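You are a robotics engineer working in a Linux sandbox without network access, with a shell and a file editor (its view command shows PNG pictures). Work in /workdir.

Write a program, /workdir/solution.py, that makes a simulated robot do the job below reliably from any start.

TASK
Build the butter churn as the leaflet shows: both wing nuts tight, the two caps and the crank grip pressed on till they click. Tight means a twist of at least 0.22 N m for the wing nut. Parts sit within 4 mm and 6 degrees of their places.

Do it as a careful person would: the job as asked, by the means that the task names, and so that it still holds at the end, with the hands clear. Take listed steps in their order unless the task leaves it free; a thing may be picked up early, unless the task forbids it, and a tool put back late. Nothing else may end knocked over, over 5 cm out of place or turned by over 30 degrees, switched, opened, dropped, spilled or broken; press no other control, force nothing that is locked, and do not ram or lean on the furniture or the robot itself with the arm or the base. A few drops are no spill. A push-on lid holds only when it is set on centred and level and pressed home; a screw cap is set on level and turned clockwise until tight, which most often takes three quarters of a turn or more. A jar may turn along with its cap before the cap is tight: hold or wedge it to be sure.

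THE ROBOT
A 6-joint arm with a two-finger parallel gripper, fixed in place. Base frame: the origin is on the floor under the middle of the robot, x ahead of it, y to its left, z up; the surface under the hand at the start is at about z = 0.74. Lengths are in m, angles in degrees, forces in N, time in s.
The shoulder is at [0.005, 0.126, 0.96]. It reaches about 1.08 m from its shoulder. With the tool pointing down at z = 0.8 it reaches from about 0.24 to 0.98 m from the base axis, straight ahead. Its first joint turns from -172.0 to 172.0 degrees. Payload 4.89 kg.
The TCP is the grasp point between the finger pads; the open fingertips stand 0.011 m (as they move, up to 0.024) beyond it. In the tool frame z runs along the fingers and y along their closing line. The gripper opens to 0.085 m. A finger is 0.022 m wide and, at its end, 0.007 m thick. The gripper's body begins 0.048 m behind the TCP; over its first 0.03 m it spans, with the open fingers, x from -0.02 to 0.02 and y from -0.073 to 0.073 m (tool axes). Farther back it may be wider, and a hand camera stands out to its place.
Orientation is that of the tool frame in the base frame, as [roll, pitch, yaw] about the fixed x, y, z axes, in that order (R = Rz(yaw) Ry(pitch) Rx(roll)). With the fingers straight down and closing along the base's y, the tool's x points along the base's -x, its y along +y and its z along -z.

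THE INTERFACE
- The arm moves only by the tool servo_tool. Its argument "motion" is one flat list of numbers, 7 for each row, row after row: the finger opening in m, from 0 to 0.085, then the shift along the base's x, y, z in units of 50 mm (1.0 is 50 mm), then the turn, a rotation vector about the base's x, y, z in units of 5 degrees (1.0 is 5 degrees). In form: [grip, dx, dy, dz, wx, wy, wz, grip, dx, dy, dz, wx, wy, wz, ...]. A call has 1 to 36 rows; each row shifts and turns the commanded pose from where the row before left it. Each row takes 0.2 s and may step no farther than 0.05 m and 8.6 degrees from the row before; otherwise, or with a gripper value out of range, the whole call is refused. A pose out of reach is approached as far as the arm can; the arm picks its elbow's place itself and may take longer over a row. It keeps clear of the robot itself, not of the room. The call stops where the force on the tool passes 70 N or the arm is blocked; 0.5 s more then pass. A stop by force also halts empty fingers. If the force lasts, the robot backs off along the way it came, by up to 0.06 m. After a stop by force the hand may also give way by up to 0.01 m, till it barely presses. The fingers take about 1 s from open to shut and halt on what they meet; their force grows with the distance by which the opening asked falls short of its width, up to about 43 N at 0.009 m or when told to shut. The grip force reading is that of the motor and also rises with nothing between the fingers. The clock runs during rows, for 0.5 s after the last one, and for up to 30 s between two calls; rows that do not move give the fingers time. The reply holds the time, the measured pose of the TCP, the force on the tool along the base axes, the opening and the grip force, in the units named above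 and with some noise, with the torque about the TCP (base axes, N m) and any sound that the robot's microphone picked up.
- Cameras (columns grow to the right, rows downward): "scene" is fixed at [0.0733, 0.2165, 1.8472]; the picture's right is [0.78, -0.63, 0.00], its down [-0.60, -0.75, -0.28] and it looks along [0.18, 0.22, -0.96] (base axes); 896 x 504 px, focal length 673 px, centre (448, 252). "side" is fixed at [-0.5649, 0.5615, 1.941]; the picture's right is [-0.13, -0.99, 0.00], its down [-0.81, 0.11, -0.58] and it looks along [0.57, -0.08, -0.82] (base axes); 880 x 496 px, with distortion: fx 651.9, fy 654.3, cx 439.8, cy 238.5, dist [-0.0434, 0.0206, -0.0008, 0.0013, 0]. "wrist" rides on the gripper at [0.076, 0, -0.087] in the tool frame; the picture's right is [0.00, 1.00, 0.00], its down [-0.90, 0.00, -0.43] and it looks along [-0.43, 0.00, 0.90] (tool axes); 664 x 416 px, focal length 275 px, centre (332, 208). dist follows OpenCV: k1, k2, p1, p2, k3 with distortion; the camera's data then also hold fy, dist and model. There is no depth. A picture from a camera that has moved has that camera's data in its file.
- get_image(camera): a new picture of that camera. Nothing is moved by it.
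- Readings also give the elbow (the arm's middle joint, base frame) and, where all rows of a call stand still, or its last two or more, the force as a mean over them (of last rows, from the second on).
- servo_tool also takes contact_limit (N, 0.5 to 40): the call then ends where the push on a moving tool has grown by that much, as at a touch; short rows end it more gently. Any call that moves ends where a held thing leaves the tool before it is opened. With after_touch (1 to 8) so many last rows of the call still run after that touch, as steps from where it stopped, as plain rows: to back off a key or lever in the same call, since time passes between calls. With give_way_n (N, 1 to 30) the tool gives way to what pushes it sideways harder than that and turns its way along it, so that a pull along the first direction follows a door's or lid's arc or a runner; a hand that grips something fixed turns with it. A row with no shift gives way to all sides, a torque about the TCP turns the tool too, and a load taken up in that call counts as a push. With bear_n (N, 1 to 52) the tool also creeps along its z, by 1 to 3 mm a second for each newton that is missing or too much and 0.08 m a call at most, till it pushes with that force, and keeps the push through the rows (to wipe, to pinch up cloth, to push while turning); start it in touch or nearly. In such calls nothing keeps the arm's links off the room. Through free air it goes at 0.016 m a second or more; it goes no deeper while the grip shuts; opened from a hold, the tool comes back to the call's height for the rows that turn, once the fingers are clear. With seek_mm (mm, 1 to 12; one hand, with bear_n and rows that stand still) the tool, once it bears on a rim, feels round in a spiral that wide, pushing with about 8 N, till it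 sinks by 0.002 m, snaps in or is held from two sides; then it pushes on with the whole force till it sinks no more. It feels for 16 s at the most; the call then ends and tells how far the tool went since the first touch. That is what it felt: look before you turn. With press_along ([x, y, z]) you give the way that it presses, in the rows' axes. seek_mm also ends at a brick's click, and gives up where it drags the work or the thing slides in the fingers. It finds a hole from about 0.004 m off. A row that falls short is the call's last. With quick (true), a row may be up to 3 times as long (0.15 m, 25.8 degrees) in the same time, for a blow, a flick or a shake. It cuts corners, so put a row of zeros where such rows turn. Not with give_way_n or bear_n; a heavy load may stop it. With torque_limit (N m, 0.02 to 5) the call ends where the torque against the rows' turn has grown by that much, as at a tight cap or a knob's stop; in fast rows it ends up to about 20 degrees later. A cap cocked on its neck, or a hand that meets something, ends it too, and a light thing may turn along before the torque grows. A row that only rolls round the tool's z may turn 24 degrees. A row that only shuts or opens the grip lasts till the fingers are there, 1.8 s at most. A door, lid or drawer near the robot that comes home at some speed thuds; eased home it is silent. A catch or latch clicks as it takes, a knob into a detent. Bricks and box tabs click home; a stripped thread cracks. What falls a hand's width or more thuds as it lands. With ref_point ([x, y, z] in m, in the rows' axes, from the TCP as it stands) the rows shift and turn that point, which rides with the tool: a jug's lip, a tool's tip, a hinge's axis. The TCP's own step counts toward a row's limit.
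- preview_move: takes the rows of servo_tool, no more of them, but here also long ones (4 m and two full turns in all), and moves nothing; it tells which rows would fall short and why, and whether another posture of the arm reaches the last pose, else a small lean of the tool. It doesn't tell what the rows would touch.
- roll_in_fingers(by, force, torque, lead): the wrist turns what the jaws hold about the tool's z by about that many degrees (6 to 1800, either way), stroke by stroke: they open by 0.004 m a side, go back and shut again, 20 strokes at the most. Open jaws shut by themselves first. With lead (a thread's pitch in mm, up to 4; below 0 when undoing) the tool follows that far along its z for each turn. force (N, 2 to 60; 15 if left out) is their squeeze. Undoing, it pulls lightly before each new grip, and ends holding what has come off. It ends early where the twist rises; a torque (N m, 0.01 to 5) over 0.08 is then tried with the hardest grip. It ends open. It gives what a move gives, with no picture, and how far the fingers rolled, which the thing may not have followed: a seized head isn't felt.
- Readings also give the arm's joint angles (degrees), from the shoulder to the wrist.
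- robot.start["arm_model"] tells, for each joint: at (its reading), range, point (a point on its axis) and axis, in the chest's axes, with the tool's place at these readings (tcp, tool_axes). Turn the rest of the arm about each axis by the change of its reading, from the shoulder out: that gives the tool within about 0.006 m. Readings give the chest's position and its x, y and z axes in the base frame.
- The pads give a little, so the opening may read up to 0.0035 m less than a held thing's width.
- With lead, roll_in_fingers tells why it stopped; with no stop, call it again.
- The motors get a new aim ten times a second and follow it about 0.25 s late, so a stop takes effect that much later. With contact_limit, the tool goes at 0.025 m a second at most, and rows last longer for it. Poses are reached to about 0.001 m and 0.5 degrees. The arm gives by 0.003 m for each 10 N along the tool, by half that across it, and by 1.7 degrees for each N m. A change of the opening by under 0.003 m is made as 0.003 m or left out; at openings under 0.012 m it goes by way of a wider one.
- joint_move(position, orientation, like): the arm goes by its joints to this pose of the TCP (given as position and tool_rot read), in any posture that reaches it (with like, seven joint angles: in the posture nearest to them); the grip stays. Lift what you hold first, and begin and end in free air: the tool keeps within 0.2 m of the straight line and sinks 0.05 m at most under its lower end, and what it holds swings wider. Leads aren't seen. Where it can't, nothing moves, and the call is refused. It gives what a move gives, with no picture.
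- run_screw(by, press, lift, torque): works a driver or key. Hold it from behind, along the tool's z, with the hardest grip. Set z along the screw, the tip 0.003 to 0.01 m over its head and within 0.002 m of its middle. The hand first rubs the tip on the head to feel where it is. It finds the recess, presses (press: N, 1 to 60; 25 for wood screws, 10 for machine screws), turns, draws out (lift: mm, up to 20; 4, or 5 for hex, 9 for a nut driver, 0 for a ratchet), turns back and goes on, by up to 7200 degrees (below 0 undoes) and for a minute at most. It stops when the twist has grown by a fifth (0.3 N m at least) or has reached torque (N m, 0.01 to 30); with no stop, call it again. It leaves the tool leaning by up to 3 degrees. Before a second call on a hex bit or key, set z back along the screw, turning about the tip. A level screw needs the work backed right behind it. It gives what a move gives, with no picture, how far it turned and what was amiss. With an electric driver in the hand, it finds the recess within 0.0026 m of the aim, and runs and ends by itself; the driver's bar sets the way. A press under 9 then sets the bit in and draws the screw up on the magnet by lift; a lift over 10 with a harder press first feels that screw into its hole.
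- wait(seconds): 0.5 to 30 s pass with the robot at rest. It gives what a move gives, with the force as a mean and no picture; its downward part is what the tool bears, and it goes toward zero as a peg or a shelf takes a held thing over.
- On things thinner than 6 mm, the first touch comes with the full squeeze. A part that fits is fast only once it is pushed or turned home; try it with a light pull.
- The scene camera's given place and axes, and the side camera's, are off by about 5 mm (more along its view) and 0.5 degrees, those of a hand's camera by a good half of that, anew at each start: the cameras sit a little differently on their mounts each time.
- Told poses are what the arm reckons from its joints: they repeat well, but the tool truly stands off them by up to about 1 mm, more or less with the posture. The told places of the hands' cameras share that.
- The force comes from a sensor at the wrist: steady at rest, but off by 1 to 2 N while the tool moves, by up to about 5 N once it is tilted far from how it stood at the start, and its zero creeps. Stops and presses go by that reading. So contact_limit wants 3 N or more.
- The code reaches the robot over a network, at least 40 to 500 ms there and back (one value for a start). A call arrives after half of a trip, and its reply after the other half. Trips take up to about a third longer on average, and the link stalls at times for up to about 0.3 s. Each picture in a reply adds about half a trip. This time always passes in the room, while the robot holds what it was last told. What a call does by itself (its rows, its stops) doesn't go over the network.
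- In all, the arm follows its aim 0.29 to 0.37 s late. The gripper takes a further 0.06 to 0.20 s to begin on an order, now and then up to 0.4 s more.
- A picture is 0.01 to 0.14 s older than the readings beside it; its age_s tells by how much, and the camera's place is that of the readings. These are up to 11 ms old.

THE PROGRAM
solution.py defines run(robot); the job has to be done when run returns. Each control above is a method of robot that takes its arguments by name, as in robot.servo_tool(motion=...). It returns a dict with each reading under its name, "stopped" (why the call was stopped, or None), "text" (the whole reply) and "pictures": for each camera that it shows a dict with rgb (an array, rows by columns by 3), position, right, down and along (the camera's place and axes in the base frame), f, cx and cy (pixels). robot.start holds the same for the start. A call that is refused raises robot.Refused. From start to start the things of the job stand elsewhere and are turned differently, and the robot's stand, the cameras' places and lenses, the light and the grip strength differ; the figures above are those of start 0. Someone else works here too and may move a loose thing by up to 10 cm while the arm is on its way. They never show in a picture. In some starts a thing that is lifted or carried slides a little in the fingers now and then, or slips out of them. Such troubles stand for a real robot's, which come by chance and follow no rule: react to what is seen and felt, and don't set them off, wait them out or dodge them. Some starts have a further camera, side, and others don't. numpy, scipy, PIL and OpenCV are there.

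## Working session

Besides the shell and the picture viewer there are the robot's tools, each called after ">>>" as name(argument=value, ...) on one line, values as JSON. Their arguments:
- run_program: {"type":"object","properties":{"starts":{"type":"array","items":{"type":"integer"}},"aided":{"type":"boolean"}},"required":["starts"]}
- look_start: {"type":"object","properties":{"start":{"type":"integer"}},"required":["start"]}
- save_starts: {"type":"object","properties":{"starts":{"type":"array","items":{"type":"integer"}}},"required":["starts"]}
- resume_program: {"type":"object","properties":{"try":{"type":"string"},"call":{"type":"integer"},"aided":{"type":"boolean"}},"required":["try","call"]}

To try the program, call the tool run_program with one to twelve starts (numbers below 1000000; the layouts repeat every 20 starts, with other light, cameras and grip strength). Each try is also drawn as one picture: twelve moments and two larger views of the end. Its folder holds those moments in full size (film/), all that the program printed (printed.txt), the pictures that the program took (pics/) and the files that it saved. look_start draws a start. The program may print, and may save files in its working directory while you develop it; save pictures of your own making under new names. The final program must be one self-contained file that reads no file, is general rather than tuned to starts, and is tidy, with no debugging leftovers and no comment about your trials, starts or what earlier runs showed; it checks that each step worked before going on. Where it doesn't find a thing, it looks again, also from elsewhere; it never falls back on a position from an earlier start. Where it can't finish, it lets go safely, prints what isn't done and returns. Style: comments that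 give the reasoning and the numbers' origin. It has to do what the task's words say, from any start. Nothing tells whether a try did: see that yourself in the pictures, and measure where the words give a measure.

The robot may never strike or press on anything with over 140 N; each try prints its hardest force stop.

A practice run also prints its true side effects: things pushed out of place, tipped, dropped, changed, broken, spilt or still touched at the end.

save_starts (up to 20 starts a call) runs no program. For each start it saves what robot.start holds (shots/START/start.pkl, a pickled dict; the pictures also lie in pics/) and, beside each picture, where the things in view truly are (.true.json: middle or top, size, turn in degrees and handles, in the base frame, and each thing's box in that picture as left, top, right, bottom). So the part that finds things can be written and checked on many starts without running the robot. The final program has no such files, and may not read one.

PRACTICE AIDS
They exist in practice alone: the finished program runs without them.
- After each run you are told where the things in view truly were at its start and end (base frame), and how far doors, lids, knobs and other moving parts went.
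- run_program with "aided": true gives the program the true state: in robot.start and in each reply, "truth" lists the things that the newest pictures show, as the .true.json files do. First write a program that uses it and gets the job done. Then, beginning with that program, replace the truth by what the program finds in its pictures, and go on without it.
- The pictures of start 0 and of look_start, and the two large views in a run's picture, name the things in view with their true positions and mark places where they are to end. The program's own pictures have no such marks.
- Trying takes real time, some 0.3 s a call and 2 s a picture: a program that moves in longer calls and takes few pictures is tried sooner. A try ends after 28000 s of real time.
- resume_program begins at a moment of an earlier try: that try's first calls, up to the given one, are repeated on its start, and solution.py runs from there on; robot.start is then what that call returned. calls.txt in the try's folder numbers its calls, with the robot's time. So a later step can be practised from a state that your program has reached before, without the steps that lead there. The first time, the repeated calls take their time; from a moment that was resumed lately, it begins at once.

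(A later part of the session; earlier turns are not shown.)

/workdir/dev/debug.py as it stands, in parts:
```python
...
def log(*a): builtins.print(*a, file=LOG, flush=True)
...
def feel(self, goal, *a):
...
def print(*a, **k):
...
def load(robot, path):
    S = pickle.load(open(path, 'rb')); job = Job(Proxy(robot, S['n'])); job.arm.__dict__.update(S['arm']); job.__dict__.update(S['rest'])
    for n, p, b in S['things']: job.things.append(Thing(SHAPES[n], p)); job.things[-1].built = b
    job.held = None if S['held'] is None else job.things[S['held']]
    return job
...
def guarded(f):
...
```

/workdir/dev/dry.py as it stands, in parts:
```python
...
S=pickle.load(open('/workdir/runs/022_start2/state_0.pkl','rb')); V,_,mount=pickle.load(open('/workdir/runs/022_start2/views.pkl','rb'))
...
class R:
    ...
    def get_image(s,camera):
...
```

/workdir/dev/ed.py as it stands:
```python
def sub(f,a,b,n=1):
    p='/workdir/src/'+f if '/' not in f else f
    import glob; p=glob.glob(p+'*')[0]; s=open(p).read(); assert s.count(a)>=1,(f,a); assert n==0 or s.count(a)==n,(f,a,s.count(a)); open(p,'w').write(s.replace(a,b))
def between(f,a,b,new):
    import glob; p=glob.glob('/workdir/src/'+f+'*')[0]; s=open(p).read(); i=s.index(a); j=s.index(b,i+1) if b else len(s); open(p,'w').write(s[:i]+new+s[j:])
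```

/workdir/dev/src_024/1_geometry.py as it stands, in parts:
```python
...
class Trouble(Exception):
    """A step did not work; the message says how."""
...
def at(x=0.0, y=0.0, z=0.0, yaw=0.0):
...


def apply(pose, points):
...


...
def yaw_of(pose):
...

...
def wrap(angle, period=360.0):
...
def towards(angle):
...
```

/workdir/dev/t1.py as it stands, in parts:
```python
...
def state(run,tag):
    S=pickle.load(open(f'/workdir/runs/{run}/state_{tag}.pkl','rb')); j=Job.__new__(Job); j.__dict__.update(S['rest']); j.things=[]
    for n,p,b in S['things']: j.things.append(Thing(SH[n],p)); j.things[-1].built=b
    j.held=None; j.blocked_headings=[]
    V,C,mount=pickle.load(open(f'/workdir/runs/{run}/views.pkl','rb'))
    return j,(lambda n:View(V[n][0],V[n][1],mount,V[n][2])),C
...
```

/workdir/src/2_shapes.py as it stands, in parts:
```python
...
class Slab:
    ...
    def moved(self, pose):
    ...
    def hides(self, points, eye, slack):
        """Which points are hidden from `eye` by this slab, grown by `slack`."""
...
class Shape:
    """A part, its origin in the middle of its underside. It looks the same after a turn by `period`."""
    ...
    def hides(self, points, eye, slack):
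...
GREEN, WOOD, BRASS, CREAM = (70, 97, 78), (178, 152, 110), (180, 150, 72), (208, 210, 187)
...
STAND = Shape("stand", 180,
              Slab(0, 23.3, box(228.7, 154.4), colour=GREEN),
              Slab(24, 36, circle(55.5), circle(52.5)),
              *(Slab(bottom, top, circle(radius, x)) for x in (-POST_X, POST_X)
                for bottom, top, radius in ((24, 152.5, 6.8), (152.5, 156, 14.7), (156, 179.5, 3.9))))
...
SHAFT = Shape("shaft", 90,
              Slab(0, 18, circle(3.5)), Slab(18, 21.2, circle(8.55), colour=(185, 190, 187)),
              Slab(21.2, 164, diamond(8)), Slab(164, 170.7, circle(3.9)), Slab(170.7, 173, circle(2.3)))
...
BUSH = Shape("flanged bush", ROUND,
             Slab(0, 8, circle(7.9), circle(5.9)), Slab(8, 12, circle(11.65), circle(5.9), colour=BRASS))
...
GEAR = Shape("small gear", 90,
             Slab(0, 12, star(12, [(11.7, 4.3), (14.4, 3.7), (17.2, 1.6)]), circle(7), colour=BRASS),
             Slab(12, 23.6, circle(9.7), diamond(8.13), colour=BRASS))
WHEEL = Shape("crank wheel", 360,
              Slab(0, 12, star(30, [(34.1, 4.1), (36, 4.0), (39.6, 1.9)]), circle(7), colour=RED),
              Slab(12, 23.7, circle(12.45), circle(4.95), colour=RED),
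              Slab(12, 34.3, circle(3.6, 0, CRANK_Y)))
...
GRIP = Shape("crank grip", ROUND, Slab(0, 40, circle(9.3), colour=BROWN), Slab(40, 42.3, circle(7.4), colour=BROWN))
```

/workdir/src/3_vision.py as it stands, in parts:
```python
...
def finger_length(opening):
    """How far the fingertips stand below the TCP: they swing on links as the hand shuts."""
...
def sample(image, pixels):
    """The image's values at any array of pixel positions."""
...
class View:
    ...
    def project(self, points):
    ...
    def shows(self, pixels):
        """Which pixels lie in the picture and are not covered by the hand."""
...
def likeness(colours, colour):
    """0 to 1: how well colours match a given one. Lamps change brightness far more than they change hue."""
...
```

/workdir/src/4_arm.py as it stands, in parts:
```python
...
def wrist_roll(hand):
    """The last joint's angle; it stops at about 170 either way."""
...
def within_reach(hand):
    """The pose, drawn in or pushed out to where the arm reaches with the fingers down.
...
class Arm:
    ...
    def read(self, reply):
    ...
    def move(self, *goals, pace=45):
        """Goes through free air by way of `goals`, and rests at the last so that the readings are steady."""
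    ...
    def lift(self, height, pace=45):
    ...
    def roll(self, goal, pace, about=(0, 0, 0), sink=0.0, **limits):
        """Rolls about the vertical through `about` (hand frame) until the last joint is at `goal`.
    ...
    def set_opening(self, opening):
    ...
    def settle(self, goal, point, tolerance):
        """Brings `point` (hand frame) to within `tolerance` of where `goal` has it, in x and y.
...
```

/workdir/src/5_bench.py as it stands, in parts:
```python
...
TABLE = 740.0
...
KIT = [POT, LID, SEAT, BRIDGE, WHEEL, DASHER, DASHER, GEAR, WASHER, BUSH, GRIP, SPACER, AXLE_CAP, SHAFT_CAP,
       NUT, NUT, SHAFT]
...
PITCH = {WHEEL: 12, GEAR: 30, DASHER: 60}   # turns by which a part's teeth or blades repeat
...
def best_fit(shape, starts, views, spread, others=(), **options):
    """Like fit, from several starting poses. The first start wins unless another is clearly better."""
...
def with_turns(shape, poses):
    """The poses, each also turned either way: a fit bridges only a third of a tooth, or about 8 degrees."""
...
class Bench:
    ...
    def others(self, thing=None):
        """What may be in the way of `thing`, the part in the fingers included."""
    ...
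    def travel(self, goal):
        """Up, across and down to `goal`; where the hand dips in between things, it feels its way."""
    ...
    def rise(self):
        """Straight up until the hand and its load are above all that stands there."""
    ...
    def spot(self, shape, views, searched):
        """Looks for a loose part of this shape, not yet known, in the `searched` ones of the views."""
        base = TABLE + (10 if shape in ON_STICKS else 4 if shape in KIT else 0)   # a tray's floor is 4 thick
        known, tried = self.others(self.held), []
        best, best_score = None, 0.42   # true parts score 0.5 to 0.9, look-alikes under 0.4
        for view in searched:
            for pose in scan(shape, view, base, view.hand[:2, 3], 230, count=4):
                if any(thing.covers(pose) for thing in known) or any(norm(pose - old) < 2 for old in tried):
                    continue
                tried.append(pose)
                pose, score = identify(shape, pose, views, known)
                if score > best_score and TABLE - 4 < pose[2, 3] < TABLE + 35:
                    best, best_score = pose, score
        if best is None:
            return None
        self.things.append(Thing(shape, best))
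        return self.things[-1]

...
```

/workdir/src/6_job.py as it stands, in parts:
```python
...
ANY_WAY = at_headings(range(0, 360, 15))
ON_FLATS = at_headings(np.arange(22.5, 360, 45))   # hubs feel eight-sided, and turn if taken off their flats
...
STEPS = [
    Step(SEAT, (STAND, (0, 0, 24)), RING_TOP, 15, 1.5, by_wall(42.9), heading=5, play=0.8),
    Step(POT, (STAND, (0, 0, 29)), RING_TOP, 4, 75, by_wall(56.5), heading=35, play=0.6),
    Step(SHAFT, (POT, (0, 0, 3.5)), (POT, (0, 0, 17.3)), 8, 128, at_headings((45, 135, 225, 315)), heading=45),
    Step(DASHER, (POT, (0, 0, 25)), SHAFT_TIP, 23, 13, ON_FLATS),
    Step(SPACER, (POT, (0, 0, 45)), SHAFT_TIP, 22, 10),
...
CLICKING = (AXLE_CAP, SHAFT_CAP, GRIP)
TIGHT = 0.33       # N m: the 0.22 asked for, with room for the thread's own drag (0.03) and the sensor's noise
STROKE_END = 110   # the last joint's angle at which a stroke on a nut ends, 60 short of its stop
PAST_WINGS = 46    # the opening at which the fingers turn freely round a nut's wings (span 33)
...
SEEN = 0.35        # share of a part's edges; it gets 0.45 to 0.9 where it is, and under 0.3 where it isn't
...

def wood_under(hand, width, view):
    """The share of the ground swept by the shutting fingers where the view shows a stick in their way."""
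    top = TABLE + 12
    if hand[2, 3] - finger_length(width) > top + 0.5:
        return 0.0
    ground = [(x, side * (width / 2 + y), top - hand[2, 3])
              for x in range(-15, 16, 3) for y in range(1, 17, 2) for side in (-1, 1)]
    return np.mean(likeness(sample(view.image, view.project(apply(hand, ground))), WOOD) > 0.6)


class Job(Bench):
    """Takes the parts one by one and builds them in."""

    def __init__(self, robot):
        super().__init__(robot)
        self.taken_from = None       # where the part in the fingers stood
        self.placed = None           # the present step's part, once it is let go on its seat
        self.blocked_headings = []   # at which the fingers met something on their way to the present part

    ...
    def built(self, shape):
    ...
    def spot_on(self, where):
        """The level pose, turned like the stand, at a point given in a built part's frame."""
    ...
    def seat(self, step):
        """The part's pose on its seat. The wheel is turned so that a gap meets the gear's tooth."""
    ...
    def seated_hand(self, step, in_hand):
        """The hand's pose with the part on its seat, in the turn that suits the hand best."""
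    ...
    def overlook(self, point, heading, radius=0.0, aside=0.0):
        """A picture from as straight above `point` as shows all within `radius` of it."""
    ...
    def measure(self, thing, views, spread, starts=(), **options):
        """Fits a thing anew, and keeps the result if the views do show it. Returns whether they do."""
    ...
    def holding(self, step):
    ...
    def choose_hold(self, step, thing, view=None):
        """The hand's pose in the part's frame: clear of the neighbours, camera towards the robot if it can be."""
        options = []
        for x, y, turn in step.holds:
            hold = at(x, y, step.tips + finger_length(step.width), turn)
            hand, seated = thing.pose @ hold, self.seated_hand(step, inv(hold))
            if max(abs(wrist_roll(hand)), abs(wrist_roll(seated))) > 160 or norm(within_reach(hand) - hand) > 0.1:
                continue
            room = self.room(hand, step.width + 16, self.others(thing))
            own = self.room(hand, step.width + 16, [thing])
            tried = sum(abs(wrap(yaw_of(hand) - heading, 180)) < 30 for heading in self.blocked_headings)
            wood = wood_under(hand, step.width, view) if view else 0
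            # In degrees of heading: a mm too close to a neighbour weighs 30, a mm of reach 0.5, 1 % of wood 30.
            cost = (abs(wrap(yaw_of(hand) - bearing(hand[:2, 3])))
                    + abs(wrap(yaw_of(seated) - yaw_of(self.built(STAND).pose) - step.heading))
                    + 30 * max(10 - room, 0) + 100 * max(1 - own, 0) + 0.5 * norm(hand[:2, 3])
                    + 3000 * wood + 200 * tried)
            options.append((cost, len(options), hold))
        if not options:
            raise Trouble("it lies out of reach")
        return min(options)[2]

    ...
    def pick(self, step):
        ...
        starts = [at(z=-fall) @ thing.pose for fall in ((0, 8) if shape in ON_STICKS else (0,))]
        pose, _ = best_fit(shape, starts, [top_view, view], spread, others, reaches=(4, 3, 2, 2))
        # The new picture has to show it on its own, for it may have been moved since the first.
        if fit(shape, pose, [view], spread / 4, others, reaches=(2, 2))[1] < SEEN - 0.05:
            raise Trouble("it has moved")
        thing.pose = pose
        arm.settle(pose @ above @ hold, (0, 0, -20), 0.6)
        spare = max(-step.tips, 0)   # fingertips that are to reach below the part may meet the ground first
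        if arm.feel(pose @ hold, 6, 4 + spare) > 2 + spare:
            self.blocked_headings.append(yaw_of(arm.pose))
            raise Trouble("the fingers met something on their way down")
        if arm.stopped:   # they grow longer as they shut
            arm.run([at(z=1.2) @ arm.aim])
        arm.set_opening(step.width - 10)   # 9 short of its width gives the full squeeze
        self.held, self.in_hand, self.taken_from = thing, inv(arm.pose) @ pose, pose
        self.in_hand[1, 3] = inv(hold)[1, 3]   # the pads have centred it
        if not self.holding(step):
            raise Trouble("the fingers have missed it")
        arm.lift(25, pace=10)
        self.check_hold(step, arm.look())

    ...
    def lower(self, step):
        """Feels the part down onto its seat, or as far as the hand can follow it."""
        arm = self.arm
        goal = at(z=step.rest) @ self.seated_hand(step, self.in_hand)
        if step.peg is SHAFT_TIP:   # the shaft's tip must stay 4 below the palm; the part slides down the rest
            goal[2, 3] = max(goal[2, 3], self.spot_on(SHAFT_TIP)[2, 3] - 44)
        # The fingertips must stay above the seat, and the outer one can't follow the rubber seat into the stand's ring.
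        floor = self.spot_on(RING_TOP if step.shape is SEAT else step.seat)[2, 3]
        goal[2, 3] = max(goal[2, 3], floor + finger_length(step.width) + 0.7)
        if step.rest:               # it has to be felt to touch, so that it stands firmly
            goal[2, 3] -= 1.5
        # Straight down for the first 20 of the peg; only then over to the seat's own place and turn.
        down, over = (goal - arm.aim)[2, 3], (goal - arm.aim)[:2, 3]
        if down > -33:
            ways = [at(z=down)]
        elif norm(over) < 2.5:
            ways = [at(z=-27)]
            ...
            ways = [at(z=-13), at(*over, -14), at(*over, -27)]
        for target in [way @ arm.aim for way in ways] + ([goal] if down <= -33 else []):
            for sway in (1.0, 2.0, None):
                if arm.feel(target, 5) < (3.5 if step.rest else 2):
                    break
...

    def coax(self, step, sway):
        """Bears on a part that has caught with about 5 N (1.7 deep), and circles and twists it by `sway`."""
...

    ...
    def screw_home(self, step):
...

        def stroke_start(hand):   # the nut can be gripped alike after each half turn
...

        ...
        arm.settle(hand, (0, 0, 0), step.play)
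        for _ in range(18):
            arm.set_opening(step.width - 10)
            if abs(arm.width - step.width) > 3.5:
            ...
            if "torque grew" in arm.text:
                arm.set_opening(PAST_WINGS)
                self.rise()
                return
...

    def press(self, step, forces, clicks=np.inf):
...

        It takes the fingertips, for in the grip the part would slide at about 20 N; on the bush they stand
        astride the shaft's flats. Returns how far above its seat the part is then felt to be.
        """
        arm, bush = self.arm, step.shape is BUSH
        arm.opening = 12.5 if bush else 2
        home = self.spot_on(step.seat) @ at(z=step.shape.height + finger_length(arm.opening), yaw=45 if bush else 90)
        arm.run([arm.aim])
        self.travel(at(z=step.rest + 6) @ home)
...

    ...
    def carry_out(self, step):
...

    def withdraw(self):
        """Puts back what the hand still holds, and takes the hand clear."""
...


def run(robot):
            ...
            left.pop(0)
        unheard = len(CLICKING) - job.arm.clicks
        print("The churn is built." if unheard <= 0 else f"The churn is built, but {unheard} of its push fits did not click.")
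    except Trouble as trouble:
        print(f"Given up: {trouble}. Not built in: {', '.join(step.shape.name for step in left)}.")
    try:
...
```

View /workdir/dev/v.png

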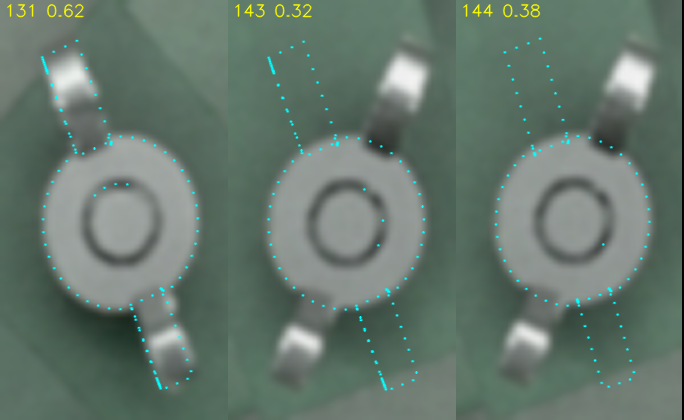

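```bash
cd /workdir/dev; cp -r ../src src_027; cat > t5.py <<'EOF'
from t1 import *
def clutter(hand, width, thing, view):
    top = TABLE + 12
    if hand[2, 3] - finger_length(width) > top + 10:
        return 0.0
    ground = apply(hand, [(x, side * (width / 2 + y), top - hand[2, 3])
                          for x in range(-14, 15, 2) for y in range(1, 18, 2) for side in (-1, 1)])
    into, pixels = inv(thing.pose), view.project(ground)
    bare = ~thing.shape.hides(apply(into, ground), apply(into, view.eye), 2.5) & view.shows(pixels)
    around = sample(view.image, pixels[:, None] + 2.5 * towards(np.arange(0, 360, 60)).T)
    contrast = norm(np.ptp(around, axis=1), axis=1) / (norm(around.mean(1), axis=1) + 20)
    return np.mean(bare * np.clip((contrast - 0.15) / 0.2, 0, 1))
ims=[]
for run in sys.argv[1].split(','):
  for tag in map(int,sys.argv[2].split(',')):
    try: j,view,C=state(run,tag)
    except FileNotFoundError: continue
    step=STEPS[tag]; shape=step.shape
    k=sum(s.shape is shape for s in STEPS[:tag])
    thing=next(t for t in j.things if t.shape is shape and not t.built)
    c=[c for c in C if c[1]==shape.name and norm(c[2][:2,3]-thing.pose[:2,3])<10 and c[2][2,3]<760]
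    if not c: continue
    v=view(c[0][0]); thing.pose=c[0][2]
    hs=[thing.pose@at(x,y,step.tips+finger_length(step.width),t) for x,y,t in step.holds]
    if step.holds is ANY_WAY or step.holds is ON_FLATS: hs=hs[:len(hs)//2]
    print(run[4:],shape.name[-6:],'clutter',' '.join(f'{100*clutter(h,step.width,thing,v):2.0f}' for h in hs),'| wood',' '.join(f'{100*wood_under(h,step.width,v):.0f}' for h in hs) if any(wood_under(h,step.width,v) for h in hs) else '')
EOF
python t5.py 027_start12,027_start0,027_start16,027_start2 0,3,4,6,7,8,9,10,11,12,13,14,15,16
```

```text
start12 r seat clutter  8 12 26 31 26 11  3  4 14 21 15  5  4  9 15 17 18 14 13 14 15 16 13 10 | wood 
start12 dasher clutter  5  5  7  7 | wood 
start12 spacer clutter  1  2  4  5  4  4  2  1  0  0  0  0 | wood 
start12 sh lid clutter  0  0  0  0  0  0  0  0  0  0  0  0 | wood 
start12 bridge clutter 11 11  2  2 | wood 
start12 washer clutter  5  5  5  4  5  5  6  7  9  9  8  8 | wood 3 0 0 0 0 0 1 4 7 5 7 5
start12 d bush clutter  2  9 15 19 20 16 12  4  1  1  1  1 | wood 
start12 ng nut clutter  1  1 | wood 
start12 ng nut clutter  0  0 | wood 
start12 l gear clutter  0  0  1  1 | wood 
start12  wheel clutter  0  0  0  0 | wood 
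start12 ck cap clutter  0  0  0  0  0  1  1  1  1  1  1  1 | wood 
start12 ow cap clutter  0  0  0  0  0  0  0  0  0  0  0  0 | wood 
start12 k grip clutter  0  0  0  0  0  0  0  0  0  0  0  0 | wood 
start0 r seat clutter  4  4  9 21 23 20  7  1  5 16 22 14  5  5  9 14 12 13  8  5  6  7  7  6 | wood 
start0 dasher clutter  7  5  3  5 | wood 
start0 spacer clutter  2  4  5  6  5  4  2  0  0  0  0  0 | wood 
start0 sh lid clutter  0  0  0  0  0  0  0  0  0  0  0  0 | wood 
start0 bridge clutter 17 17  8  8 | wood 
start0 washer clutter  5  3  1  0  0  2  6  8 10 11  9  8 | wood 3 0 0 0 0 0 1 4 6 6 5 6
start0 d bush clutter  4  6  8  9  8  6  4  2  2  2  2  2 | wood 
start0 ng nut clutter  0  0 | wood 
start0 ng nut clutter  0  0 | wood 
start0 l gear clutter  1  1  1  1 | wood 
start0  wheel clutter  0  0  0  0 | wood 
start0 ck cap clutter  0  0  0  0  0  1  1  1  1  1  1  0 | wood 
start0 ow cap clutter  0  0  0  0  0  0  0  0  0  0  0  0 | wood 
start0 k grip clutter  1  2  2  3  2  2  1  0  0  0  0  0 | wood 
start16 r seat clutter  7 11 25 32 29 14  5  2 11 19 16  5  3  8 14 16 17 12 11 11 14 15 13 10 | wood 
start16 dasher clutter  1  0  1  2 | wood 
start16 spacer clutter  2  4  4  6  4  3  1  0  0  0  0  0 | wood 
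start16 sh lid clutter  0  0  0  0  0  0  0  0  0  0  0  0 | wood 
start16 bridge clutter 18 18  9  9 | wood 
start16 washer clutter  6  3  2  1  0  1  4  6  7 10 10  9 | wood 1 0 0 0 0 0 2 5 5 5 5 4
start16 d bush clutter  3  5  7  8  6  4  2  1  1  1  1  1 | wood 
start16 ng nut clutter  0  0 | wood 
start16 ng nut clutter  0  0 | wood 
start16 l gear clutter  0  0  0  0 | wood 
start16  wheel clutter  0  0  0  0 | wood 
start16 ck cap clutter  0  0  0  0  0  0  1  1  1  1  1  0 | wood 
start16 ow cap clutter  0  0  0  0  0  0  0  0  0  0  0  0 | wood 
start16 k grip clutter  1  2  2  3  2  2  1  0  0  0  0  0 | wood 
start2 r seat clutter  9 14 29 35 29 12  4  4 14 20 13  3  3  8 14 14 16 11  9 10 13 15 14 11 | wood 
start2 dasher clutter  5  6  4  4 | wood 
start2 spacer clutter  3  5  6  7  5  4  2  1  1  1  1  1 | wood 
start2 sh lid clutter  0  0  0  0  0  0  0  0  0  0  0  0 | wood 
start2 bridge clutter 12 12 15 15 | wood 
start2 washer clutter  3  0  0  0  0  2  4  7  7  7  6  5 | wood 1 0 0 0 0 0 3 6 9 6 9 5
start2 d bush clutter  4  6  7  8  5  4  2  1  1  1  1  2 | wood 
start2 ng nut clutter  1  1 | wood 
start2 ng nut clutter  0  0 | wood 
start2 l gear clutter  0  1  0  0 | wood 
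start2  wheel clutter  0  0  0  0 | wood 
start2 ck cap clutter  0  0  0  0  0  1  1  2  2  1  1  1 | wood 
start2 ow cap clutter  0  0  0  0  0  0  0  0  0  0  0  0 | wood 
start2 k grip clutter  1  3  3  3  3  2  1  0  0  0  0  0 | wood 
```

```bash
cd /workdir/dev; cat > e1.py <<'EOF'
from ed import *
between('6','def wood_under','class Job','''def clutter(hand, width, thing, view):
    """The share of the ground under the shutting fingers where the view shows a stick, a rim or another part."""
    top = TABLE + 12   # of the sticks
    if hand[2, 3] - finger_length(width) > top + 0.5:
        return 0.0
    ground = apply(hand, [(x, side * (width / 2 + y), top - hand[2, 3])
                          for x in range(-14, 15, 2) for y in range(1, 18, 2) for side in (-1, 1)])
    into, pixels = inv(thing.pose), view.project(ground)
    bare = ~thing.shape.hides(apply(into, ground), apply(into, view.eye), 2.5)
    around = sample(view.image, pixels[:, None] + 2.5 * towards(np.arange(0, 360, 60)).T)
    # Grain and soft shadows make a contrast of under 0.15.
    contrast = norm(np.ptp(around, axis=1), axis=1) / (norm(around.mean(1), axis=1) + 20)
    wood = likeness(sample(view.image, pixels), WOOD) > 0.6
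    return np.mean(view.shows(pixels) * (bare * np.clip((contrast - 0.15) / 0.2, 0, 1) + wood)) / 2


''')
sub('6','''            hand, seated = thing.pose @ hold, self.seated_hand(step, inv(hold))
            if max(abs(wrist_roll(hand)), abs(wrist_roll(seated))) > 160 or norm(within_reach(hand) - hand) > 0.1:
                continue
''','''            hand, seated = thing.pose @ hold, self.seated_hand(step, inv(hold))
            above = at(z=step.shape.height - step.tips + 6) @ hand
            if max(abs(wrist_roll(hand)), abs(wrist_roll(seated))) > 160 or norm(within_reach(above) - above) > 0.1:
                continue
''')
sub('6','''            wood = wood_under(hand, step.width, view) if view else 0
            # In degrees of heading: a mm too close to a neighbour weighs 30, a mm of reach 0.5, 1 % of wood 30.
''','''            cluttered = clutter(hand, step.width, thing, view) if view else 0
            # In degrees of heading: a mm too close to a neighbour weighs 30, a mm of reach 0.5, 1 % of clutter 50.
''')
sub('6','+ 3000 * wood + 200 * tried)','+ 5000 * cluttered + 200 * tried)')
sub('6','''        if arm.feel(pose @ hold, 6, 4 + spare) > 2 + spare:
            self.blocked_headings.append(yaw_of(arm.pose))
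            raise Trouble("the fingers met something on their way down")
''','''        self.tried_headings.append(yaw_of(arm.pose))
        if arm.feel(pose @ hold, 6, 4 + spare) > 2 + spare:
            raise Trouble("the fingers met something on their way down")
''')
sub('6','''        arm.lift(25, pace=10)
''','''        self.tried_headings.pop()
        arm.lift(25, pace=10)
''')
sub('6','self.blocked_headings = []   # at which the fingers met something on their way to the present part','self.tried_headings = []     # at which the fingers failed to get hold of the present part')
sub('6','blocked_headings','tried_headings',0)
sub('6','''        for target in [way @ arm.aim for way in ways] + ([goal] if down <= -33 else []):
''','''        # A part that catches stops 7 or more short. How far the shaft hangs below the fingers is the least sure.
        slack = 6 if step.shape is SHAFT else 3.5 if step.rest else 2.5
        for target in [way @ arm.aim for way in ways] + ([goal] if down <= -33 else []):
''')
sub('6','if arm.feel(target, 5) < (3.5 if step.rest else 2):','if arm.feel(target, 5) < slack:')
between('6','        for _ in range(18):\n','        arm.set_opening(PAST_WINGS)\n        nut.pose = at(z=step.rest)','''        stops = 0
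        for _ in range(20):
            arm.set_opening(step.width - 10)
            if abs(arm.width - step.width) > 3.5:
                break
            # A jolt may end a brisk stroke too; a tight nut also stops a short, slow one after it.
            end, pace = (wrist_roll(arm.aim) + 30, 2.5) if stops else (STROKE_END, 10)
            arm.roll(end, pace, torque_limit=TIGHT)
            nut.pose, arm.opening = at(*seat[:3, 3], yaw_of(arm.pose) + 22.5), PAST_WINGS
            stops = stops + 1 if "torque grew" in arm.text else 0
            if stops == 2:
                arm.set_opening(PAST_WINGS)
                self.rise()
                return
            arm.roll(stroke_start(arm.aim), 21)
''')
sub('5','''        known, tried = self.others(self.held), []
''','''        lowest = TABLE - (4 if shape in KIT else 15)   # the stand is sought before the camera is calibrated
        known, tried = self.others(self.held), []
''')
sub('5','TABLE - 4 < pose[2, 3] < TABLE + 35','lowest < pose[2, 3] < TABLE + 35')
EOF
python e1.py; sed -i 's/blocked_headings/tried_headings/' t1.py; python - <<'EOF'
import re
s=open('/workdir/dev/debug.py').read()
s=s.replace("job.__dict__.update(S['rest'])\n","job.__dict__.update(S['rest']); job.tried_headings = []\n")
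open('/workdir/dev/debug.py','w').write(s)
EOF
grep -n "==" /workdir/runs/027_start12/log.txt | tail -5; cat /workdir/shots/0/pics/000_scene.true.json | head -c 700; cat build.sh; python dry.py 1 0.05 | tail -5
```

```text
303:== 13 call 457 real 1714 sim clock: 1052.9 clicks 0
323:== 14 call 479 real 1766 sim clock: 1093.7 clicks 0
346:== 15 call 506 real 1843 sim clock: 1144.5 clicks 1
371:== 16 call 534 real 1929 sim clock: 1194.6 clicks 2
394:== end call 561 real 2014 sim clock: 1248.1 clicks 3
{"time_s": 0.0, "things": [{"name": "churn stand", "centre": [0.273, 0.418, 0.83], "size": [0.23, 0.16, 0.18], "yaw": -34.0, "tilt": 0, "foot_top_z": [0.74, 0.92], "box": [394, 226, 539, 330]}, {"name": "rubber seat", "centre": [0.174, 0.703, 0.754], "size": [0.101, 0.101, 0.005], "yaw": -31.0, "tilt": 0, "foot_top_z": [0.752, 0.757], "box": [288, 159, 346, 214]}, {"name": "churn pot", "centre": [0.042, 0.778, 0.796], "size": [0.117, 0.117, 0.105], "yaw": -31.0, "tilt": 0, "foot_top_z": [0.744, 0.849], "box": [174, 144, 262, 229]}, {"name": "square shaft", "centre": [0.098, 0.51, 0.83], "size": [0.018, 0.018, 0.173], "yaw": -31.0, "tilt": 0, "foot_top_z": [0.744, 0.917], "box": [329, 271, 35#!/bin/sh
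# build.sh [x.py]: solution.py from src/, with the dev hooks and a driver appended when one is named
cd /workdir; if [ -n "$1" ]; then cat src/[0-9]_*.py dev/debug.py "$1" > solution.py; else cat src/[0-9]_*.py > solution.py; fi; python3 -m py_compile solution.py
The wing nut: it has not taken its thread.
The wing nut: it has not taken its thread.
The wing nut: it has not taken its thread.
Given up: the wing nut could not be built in. Not built in: wing nut, wing nut, small gear, crank wheel, black cap, yellow cap, crank grip.
587 moves 5 s
```

```bash
cd /workdir/dev; cat dry.py; cat > x1.py <<'EOF'
def watch(robot, job):
    inner = robot.servo_tool; last = [None]
    class W:
        start, Refused = robot.start, robot.Refused
        def __getattr__(s, n): return getattr(robot, n)
        def servo_tool(s, **k):
            r = inner(**k); got = {}
            for cam in ('wrist', 'scene'):
                for t in robot.get_image(camera=cam).get('truth', []): got[t['name'], round(t['centre'][2], 2)] = t['yaw']
            now = {k[0][-6:]: v for k, v in got.items() if k[0] in ('crank wheel', 'small gear', 'square shaft', 'wooden dasher', 'churn stand')}
            log('      TRUE', np.array(r['position']) * 1000, round(r['gripper_width'] * 1000, 1), now)
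            return r
    job.arm.robot.r = W()
def run(robot):
    job = load(robot, '/workdir/runs/027_start12/state_15.pkl')
    watch(robot, job)
    def f():
        for step in STEPS[15:]: job.carry_out(step)
        job.withdraw()
    guarded(f)
EOF
./build.sh dev/x1.py
```

```text
"""Dry run of the job's logic on a stub robot (no physics; fits always succeed). dry.py [fault ...]"""
exec(open("/workdir/dev/lib.py").read())
import random
S=pickle.load(open('/workdir/runs/022_start2/state_0.pkl','rb')); V,_,mount=pickle.load(open('/workdir/runs/022_start2/views.pkl','rb'))
SH={s.name:s for s in [STAND,*KIT]}
random.seed(int(sys.argv[1]) if len(sys.argv)>1 else 0); P=float(sys.argv[2]) if len(sys.argv)>2 else 0
class R:
    class Refused(Exception): pass
    def __init__(s): s.T=S['arm']['pose']@TOOL; s.w=.085; s.n=0; s.rolled=0; s.start=s.reply(); s.start['pictures']={'scene':{'position':[0,0,1.8],'along':[.4,.4,-.9]}}
    def reply(s,text='',stopped=None,tz=0):
        return dict(position=s.T[:3,3]/1000,tool_rot=Rotation.from_matrix(s.T[:3,:3]).as_euler('xyz',degrees=True),gripper_width=s.w,ft_force=[0,0,0],ft_torque=[0,0,tz],stopped=stopped,text=text)
    def servo_tool(s,motion,**k):
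        s.n+=1; m=np.reshape(motion,(-1,7)); assert 1<=len(m)<=36
        for r in m:
            roll=norm(r[1:4])<.02 and norm(r[4:6])<.05
            assert 0<=r[0]<=.085 and norm(r[1:4])<=1.0001 and norm(r[4:])*5<=(24 if roll else 8.6),r
            s.T=frame(s.T[:3,3]+r[1:4]*50,r[4:]*5)@at(*-s.T[:3,3])@s.T; s.w=max(r[0],.0165) if r[0]==.007 else r[0]
        if k.get('torque_limit'):
            s.rolled+=1
            if s.rolled%11==0: return s.reply('torque grew','torque grew',.2)
        if k.get('bear_n') in (30,50): s.T[2,3]-=1.5
        if k.get('bear_n')==24: return s.reply('heard: snap')
        if random.random()<P/8: return s.reply('x','the held thing left the tool')
        return s.reply(tz=.4)
    def get_image(s,camera):
        p=dict(V[20][0]); c=s.T@inv(TOOL)@MOUNT; p['right'],p['down'],p['along']=c[:3,:3].T; return {'pictures':{'wrist':p}}
_fit=fit
def fit(shape,pose,views,spread,others=(),pivot=None,reaches=None):
    if random.random()<.05: _fit(shape,pose,views,spread,others,pivot,(2,))
    assert len(spread)==6
    return pose,(0.1 if random.random()<P/2 else .8)
_scan=scan
def scan(shape,view,base,centre,half,count):
    if half<30: _scan(shape,view,base,centre,half,count)
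    return [at(*centre,base)]
def colour_match(*a): return 1
_tt=true_turn
def true_turn(s,p,v): _tt(s,p,v); return p
Job.holding=lambda self,step:self.held is not None and random.random()>P/3
def take_stock(self):
    for n,p,b in S['things']: self.things.append(Thing(SH[n],p)); self.things[-1].built=b
Job.take_stock=take_stock
r=R(); t=time.time(); run(r); print(r.n,'moves',round(time.time()-t),'s')
```

>>> resume_program(try="027_start12", call=506, aided=true)

```text
start 12: the program ran to its end; ended at 1274 s after 160 calls; force stops 0; side effects: none; picture: runs/028_start12/film.png
truly, at the start (base frame, m): churn stand middle [0.35, 0.504, 0.83], turned -60.0 degrees; rubber seat middle [0.241, 0.71, 0.754], turned -45.0 degrees; churn pot middle [0.13, 0.814, 0.796], turned -45.0 degrees; square shaft middle [0.121, 0.541, 0.83], turned -45.0 degrees; wooden dasher middle [0.071, 0.604, 0.754], turned -45.0 degrees; wooden dasher middle [0.161, 0.638, 0.754], turned -45.0 degrees; wooden spacer middle [0.423, 0.236, 0.754], turned -38.0 degrees; splash lid middle [0.015, 0.703, 0.754], turned -45.0 degrees; churn bridge middle [0.752, 0.334, 0.777], turned 36.0 degrees; flanged bush middle [0.463, 0.287, 0.75], turned -38.0 degrees; small gear middle [0.478, 0.193, 0.756], turned -38.0 degrees; thrust washer middle [0.518, 0.244, 0.754], turned -38.0 degrees; crank wheel middle [0.593, 0.121, 0.761], turned -38.0 degrees; wing nut middle [0.514, 0.343, 0.753], turned 32.0 degrees; wing nut middle [0.569, 0.312, 0.753], turned 32.0 degrees; shaft cap middle [0.572, 0.22, 0.751], turned -38.0 degrees
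truly, at the end (base frame, m): churn stand middle [0.35, 0.504, 0.83], turned -60.0 degrees; rubber seat middle [0.35, 0.504, 0.766], turned -162.0 degrees; churn pot middle [0.349, 0.504, 0.821], turned -147.0 degrees; square shaft middle [0.35, 0.504, 0.859], turned -151.0 degrees; wooden dasher middle [0.35, 0.504, 0.845], turned -61.0 degrees; wooden dasher middle [0.35, 0.504, 0.805], turned -61.0 degrees; wooden spacer middle [0.35, 0.504, 0.825], turned -38.0 degrees; splash lid middle [0.35, 0.504, 0.878], turned -106.0 degrees; churn bridge middle [0.328, 0.492, 0.921], turned -60.0 degrees; flanged bush middle [0.35, 0.505, 0.906], turned 9.0 degrees; small gear middle [0.35, 0.505, 0.924], turned -61.0 degrees; thrust washer middle [0.305, 0.479, 0.91], turned -38.0 degrees; crank wheel middle [0.305, 0.479, 0.929], turned -60.0 degrees; wing nut middle [0.392, 0.43, 0.917], turned 106.0 degrees; wing nut middle [0.308, 0.578, 0.917], turned 106.0 degrees; shaft cap middle [0.35, 0.504, 0.944], turned -23.0 degrees
```

```bash
cd /workdir; grep -v "check_hold" runs/028_start12/log.txt | cut -c1-190 | awk '/##### crank grip/,0' | tail -42
```

```text
##### crank grip
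      TRUE [764.5 218.1 830.2] 1.9 {' stand': -60.0, ' shaft': -151.0, 'dasher': -61.0, 'l gear': -61.0, ' wheel': -60.0}
  11 find crank grip v[5] 0.87 [690.19 197.36 745.06  -0.    -0.    -0.  ] d [-0.29 -1.12  0.31  0.    0.    0.  ]
      TRUE [689.8 197.1 817.4] 34.8 {' stand': -60.0, ' shaft': -151.0, 'dasher': -61.0, 'l gear': -61.0, ' wheel': -60.0}
  12 pick crank grip v[5, 6] 0.79 [690.13 197.41 745.16   0.    -0.    -0.  ] d [-0.06  0.05  0.1   0.   -0.   -0.  ]
  13 pick crank grip v[6] 0.74 [689.94 197.39 745.31   0.    -0.    -0.  ] d [-0.19 -0.02  0.14  0.   -0.   -0.  ]
      TRUE [689.8 197.1 817.4] 34.8 {' stand': -60.0, ' shaft': -151.0, 'dasher': -61.0, 'l gear': -61.0, ' wheel': -60.0}
      TRUE [690.  197.  785.9] 34.8 {' stand': -60.0, ' shaft': -151.0, 'dasher': -61.0, 'l gear': -61.0, ' wheel': -60.0}
   #542 servo {'contact_limit': 6} [690.  197.  785.9] yaw 15.2 F [0.2, 0.9, -0.3] T [-0.13, 0.01, 0.01] w 34.8 0.1 
   short pick -0.2 [-0.13 -0.41]
      TRUE [690. 197. 786.] 19.6 {' stand': -60.0, ' shaft': -151.0, 'dasher': -61.0, 'l gear': -61.0, ' wheel': -60.0}
      TRUE [690.  197.1 811.4] 19.6 {' stand': -60.0, ' shaft': -151.0, 'dasher': -61.0, 'l gear': -61.0, ' wheel': -60.0}
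      TRUE [ 349.2  505.  1008.4] 19.6 {' stand': -60.0, ' shaft': -151.0, 'dasher': -61.0, 'l gear': -61.0, ' wheel': -60.0}
  18 line_up crank wheel v[8] 0.79 [305.27 479.82 912.74  -0.     0.   -59.99] d [-0.22 -0.15 -0.21 -0.    0.   -0.23]
      TRUE [283.1 467.  996.3] 19.6 {' stand': -60.0, ' shaft': -151.0, 'dasher': -61.0, 'l gear': -61.0, ' wheel': -60.0}
      TRUE [282.9 467.  994.4] 19.6 {' stand': -60.0, ' shaft': -151.0, 'dasher': -61.0, 'l gear': -61.0, ' wheel': -60.0}
  21 line_up crank wheel v[9] 0.86 [305.32 479.85 912.76   0.     0.   -60.04] d [ 0.05  0.02  0.01  0.    0.   -0.04]
      TRUE [282.9 467.  994.4] 19.6 {' stand': -60.0, ' shaft': -151.0, 'dasher': -61.0, 'l gear': -61.0, ' wheel': -60.0}
      TRUE [283.7 467.  994. ] 19.6 {' stand': -60.0, ' shaft': -151.0, 'dasher': -61.0, 'l gear': -61.0, ' wheel': -60.0}
      TRUE [283.1 467.6 994.6] 19.6 {' stand': -60.0, ' shaft': -151.0, 'dasher': -61.0, 'l gear': -61.0, ' wheel': -60.0}
      TRUE [283.3 466.9 994.3] 19.6 {' stand': -60.0, ' shaft': -151.0, 'dasher': -61.0, 'l gear': -61.0, ' wheel': -60.0}
      TRUE [283.1 467.  966.7] 19.6 {' stand': -60.0, ' shaft': -151.0, 'dasher': -61.0, 'l gear': -61.0, ' wheel': -60.0}
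   #555 servo {'contact_limit': 5} [283.1 467.  966.7] yaw 29.9 F [-0.6, 0.1, 2.8] T [-0.07, 0.0, 0.01] w 19.6 31.9 
   short lower 1.3 [-0.15 -0.25]
      TRUE [283.4 467.  965.5] 29.3 {' stand': -60.0, ' shaft': -151.0, 'dasher': -61.0, 'l gear': -61.0, ' wheel': -60.0}
      TRUE [ 283.6  467.2 1005.3] 29.3 {' stand': -60.0, ' shaft': -151.0, 'dasher': -61.0, 'l gear': -61.0, ' wheel': -60.0}
      TRUE [ 283.6  467.2 1005.3] 2.9 {' stand': -60.0, ' shaft': -151.0, 'dasher': -61.0, 'l gear': -61.0, ' wheel': -60.0}
      TRUE [283.4 467.1 998.5] 2.9 {' stand': -60.0, ' shaft': -151.0, 'dasher': -61.0, 'l gear': -61.0, ' wheel': -60.0}
      TRUE [283.2 467.3 991.1] 0.0 {' stand': -60.0, ' shaft': -151.0, 'dasher': -61.0, 'l gear': -61.0, ' wheel': -60.0}
   #560 servo {'contact_limit': 4} [283.2 467.3 991.1] yaw 29.4 F [0.0, 0.3, 1.3] T [-0.05, 0.0, 0.0] w 0.0 4.8 ['stopped in row 6: TOUCH']
   short press 0.9 [0.32 0.39]
      TRUE [283.3 467.2 990.4] 0.0 {' stand': -60.0, ' shaft': -151.0, 'dasher': -61.0, 'l gear': -61.0, ' wheel': -60.0}
   #561 servo {'bear_n': 10} [283.3 467.2 990.4] yaw 29.4 F [-0.03, 0.46, 7.93] T [0.0, -0.1, 0.0] w 0.0 28.1 
      TRUE [283.1 467.1 989.6] 0.0 {' stand': -60.0, ' shaft': -151.0, 'dasher': -61.0, 'l gear': -61.0, ' wheel': -60.0}
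   #562 servo {'bear_n': 17} [283.1 467.1 989.6] yaw 29.4 F [-1.63, -0.96, 14.69] T [-0.1, -0.06, 0.0] w 0.0 27.7 ['heard: snap']
      TRUE [283.  467.1 990.2] 0.0 {' stand': -60.0, ' shaft': -151.0, 'dasher': -61.0, 'l gear': -61.0, ' wheel': -60.0}
   #563 servo {'bear_n': 1} [283.  467.1 990.2] yaw 29.4 F [-0.93, -0.48, 6.28] T [-0.08, -0.06, 0.01] w 0.0 0.3 ['stopped in row 4: the held thing left the tool; the commanded pose is now t
      TRUE [ 283.   467.  1001.3] 1.9 {' stand': -60.0, ' shaft': -151.0, 'dasher': -61.0, 'l gear': -61.0, ' wheel': -60.0}
   #564 servo {} [ 283.   467.  1001.3] yaw 29.4 F [0.2, 0.5, -0.1] T [-0.09, 0.03, -0.01] w 1.9 0.2 ['stopped in row 3: the held thing left the tool; the commanded pose is now the measured 
      TRUE [ 283.   467.  1006.1] 1.9 {' stand': -60.0, ' shaft': -151.0, 'dasher': -61.0, 'l gear': -61.0, ' wheel': -60.0}
      TRUE [ 283.4  466.8 1025.6] 1.9 {' stand': -60.0, ' shaft': -151.0, 'dasher': -61.0, 'l gear': -61.0, ' wheel': -60.0}
== end call 566 real 1972 sim clock: 1273.2 clicks 3
```

```bash
cd /workdir/dev; cat > e2.py <<'EOF'
from ed import *
between('6','''            for sway in (1.0, 2.0, None):''','    def coax','''            # The shaft and the wheel turn at the lightest rub, so what goes on them is first only set on anew.
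            for sway in (0, 0, 0, 0, 1.0, 2.0, None)[0 if step.shape in CLICKING else 4:]:
                short = arm.feel(target, 5)
                if short < slack:
                    break
                if sway is None or not self.holding(step):
                    raise Trouble("it won't go onto its seat")
                if sway:
                    self.coax(step, sway)
                else:
                    aside = 0.5 * towards(next(angles))
                    arm.settle(at(*aside, short + 3) @ target, self.in_hand[:3, 3], step.play)

''')
between('6','''            # The shaft and the wheel turn at the lightest rub''','    def coax','''            for tries in range(-4 if step.shape in CLICKING else 0, 3):
                short = arm.feel(target, 5)
                if short < slack:
                    break
                if tries == 2 or not self.holding(step):
                    raise Trouble("it won't go onto its seat")
                if tries < 0:   # shaft and wheel turn at the lightest rub, so the part is first only set on anew
                    arm.settle(at(*0.5 * towards(90 * tries), short + 3) @ target, self.in_hand[:3, 3], step.play)
                else:
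                    self.coax(step, sway=1 + tries)

''')
sub('6','''        It takes the fingertips, for in the grip the part would slide at about 20 N; on the bush they stand
        astride the shaft's flats. Returns how far above its seat the part is then felt to be.
        """
        arm, bush = self.arm, step.shape is BUSH
        arm.opening = 12.5 if bush else 2
        home = self.spot_on(step.seat) @ at(z=step.shape.height + finger_length(arm.opening), yaw=45 if bush else 90)
''','''        It takes the fingertips, for in the grip the part would slide at about 20 N. On the bush they stand
        astride the shaft's flats; on the crank grip they close towards the axle, so as not to drag the wheel round.
        Returns how far above its seat the part is then felt to be.
        """
        arm = self.arm
        arm.opening, heading = {BUSH: (12.5, 45), GRIP: (0, 180)}.get(step.shape, (0, 90))
        home = self.spot_on(step.seat) @ at(z=step.shape.height + finger_length(arm.opening), yaw=heading)
''')
sub('6','''    def withdraw(self):''','''    def set_crank(self):
        """Sees that wheel and gear still stand as the leaflet shows them, and if not turns them back by the grip."""
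        arm, step, gear, wheel = self.arm, STEPS[-1], self.built(GEAR), self.built(WHEEL)
        crank = Shape("crank", 360, *WHEEL.slabs[:2], *(slab.moved(at(*step.seat[1])) for slab in GRIP.slabs))
        others = [thing for thing in self.things if thing.shape not in (WHEEL, GRIP)]
        home, spread = at(*wheel.pose[:3, 3], yaw_of(self.built(STAND).pose)), (0.7, 0.7, 0.3, 0, 0, 3)
        for tries_left in range(3, -1, -1):
            view = self.overlook(apply(home, [0, 0, WHEEL.height]), yaw_of(home) + 90, WHEEL.radius)
            wheel.pose, share = best_fit(crank, [home @ at(yaw=turn) for turn in range(-20, 21, 4)], [view], spread, others)
            if share < SEEN:
                raise Trouble("the crank can't be made out")
            self.built(GRIP).pose = wheel.pose @ at(*step.seat[1])
            self.measure(gear, [view], spread, with_turns(GEAR, [gear.pose]))
            off = wrap(yaw_of(wheel.pose) - yaw_of(home))
            if abs(off) < 4 and abs(wrap(yaw_of(gear.pose) - yaw_of(home), PITCH[GEAR])) < 4.5:
                return
            if not tries_left:
                raise Trouble("the crank won't stay in the leaflet's position")
            hand = self.built(GRIP).pose @ at(z=step.tips + finger_length(step.width), yaw=90)
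            arm.opening = step.width + 16
            self.travel(hand)
            arm.set_opening(step.width - 4)
            # Rocking by the play of the teeth and of the square hole (4 degrees of the wheel) centres the shaft too.
            for turn in (4, -4, 1):
                arm.move(wheel.pose @ at(yaw=turn - off) @ inv(wheel.pose) @ hand, pace=1)
            arm.set_opening(step.width + 10)
            self.rise()

    def withdraw(self):''')
sub('6','''        unheard = len(CLICKING) - job.arm.clicks
''','''        job.set_crank()
        unheard = len(CLICKING) - job.arm.clicks
''')
sub('6','''print(f"Given up: {trouble}. Not built in: {', '.join(step.shape.name for step in left)}.")''','''print(f"Given up: {trouble}. Not built in: {', '.join(step.shape.name for step in left) or 'nothing'}.")''')
EOF
python e2.py
python - <<'EOF'
s=open('/workdir/dev/dry.py').read()
s=s.replace("if s.rolled%11==0:","if s.rolled%12 in (0,11):")
open('/workdir/dev/dry.py','w').write(s)
s=open('/workdir/dev/debug.py').read()
s=s.replace("        job.withdraw()\n","        if last == 17: job.set_crank()\n        job.withdraw()\n")
open('/workdir/dev/debug.py','w').write(s)
EOF
python dry.py 1 0 | tail -5
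cat > x1.py <<'EOF'
def true(robot, tag):
    got = {}
    for cam in ('wrist', 'scene'):
        for t in robot.get_image(camera=cam).get('truth', []): got[t['name'], round(t['centre'][2], 2)] = t['yaw']
    log('      TRUE', tag, {k[0][-6:]: v for k, v in got.items() if k[0] in ('crank wheel', 'small gear', 'square shaft', 'wooden dasher', 'churn stand')})
def run(robot):
    job = load(robot, '/workdir/runs/027_start12/state_15.pkl')
    hover = Job.hover
    def f():
        # forced misses
        Job.hover = lambda self, step: at(0.7, 0.3) @ hover(self, step)
        for step in STEPS[15:]: job.carry_out(step); true(robot, step.shape.name)
        job.set_crank(); true(robot, 'set')
        arm, step = job.arm, STEPS[-1]
        for off in (9, -7, 14, -12, 5):
            wheel = job.built(WHEEL).pose
            hand = wheel @ at(*step.seat[1]) @ at(z=step.tips + finger_length(step.width), yaw=90)
            arm.opening = 35; job.travel(hand); arm.set_opening(15)
            arm.move(wheel @ at(yaw=off) @ inv(wheel) @ hand, pace=1); arm.set_opening(29); job.rise()
            true(robot, f'pushed {off}')
            job.set_crank(); true(robot, 'set')
        job.withdraw()
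    guarded(f)
EOF
./build.sh dev/x1.py
```

```text
Given up: the crank won't stay in the leaflet's position. Not built in: nothing.
394 moves 4 s
```

>>> resume_program(try="027_start12", call=506, aided=true)

```text
start 12: the program ran to its end; ended at 1453 s after 185 calls; force stops 0; side effects: none; picture: runs/029_start12/film.png
truly, at the start (base frame, m): churn stand middle [0.35, 0.504, 0.83], turned -60.0 degrees; rubber seat middle [0.241, 0.71, 0.754], turned -45.0 degrees; churn pot middle [0.13, 0.814, 0.796], turned -45.0 degrees; square shaft middle [0.121, 0.541, 0.83], turned -45.0 degrees; wooden dasher middle [0.071, 0.604, 0.754], turned -45.0 degrees; wooden dasher middle [0.161, 0.638, 0.754], turned -45.0 degrees; wooden spacer middle [0.423, 0.236, 0.754], turned -38.0 degrees; splash lid middle [0.015, 0.703, 0.754], turned -45.0 degrees; churn bridge middle [0.752, 0.334, 0.777], turned 36.0 degrees; flanged bush middle [0.463, 0.287, 0.75], turned -38.0 degrees; small gear middle [0.478, 0.193, 0.756], turned -38.0 degrees; thrust washer middle [0.518, 0.244, 0.754], turned -38.0 degrees; crank wheel middle [0.593, 0.121, 0.761], turned -38.0 degrees; wing nut middle [0.514, 0.343, 0.753], turned 32.0 degrees; wing nut middle [0.569, 0.312, 0.753], turned 32.0 degrees; shaft cap middle [0.572, 0.22, 0.751], turned -38.0 degrees
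truly, at the end (base frame, m): churn stand middle [0.35, 0.504, 0.83], turned -60.0 degrees; churn pot middle [0.349, 0.504, 0.821], turned -147.0 degrees; splash lid middle [0.35, 0.504, 0.878], turned -106.0 degrees; churn bridge middle [0.328, 0.492, 0.921], turned -60.0 degrees; small gear middle [0.351, 0.506, 0.924], turned -61.0 degrees; crank wheel middle [0.305, 0.479, 0.929], turned -57.0 degrees; wing nut middle [0.392, 0.43, 0.917], turned 106.0 degrees; wing nut middle [0.308, 0.578, 0.917], turned 106.0 degrees; shaft cap middle [0.351, 0.506, 0.944], turned -20.0 degrees; axle cap middle [0.305, 0.479, 0.944], turned -20.0 degrees; crank grip middle [0.283, 0.465, 0.945], turned -22.0 degrees; churn leaflet middle [0.5, 0.808, 0.873], turned -39.0 degrees; churn pot tray middle [0.121, 0.703, 0.751], turned -45.0 degrees; churn gears tray middle [0.585, 0.255, 0.746], turned -38.0 degrees
```

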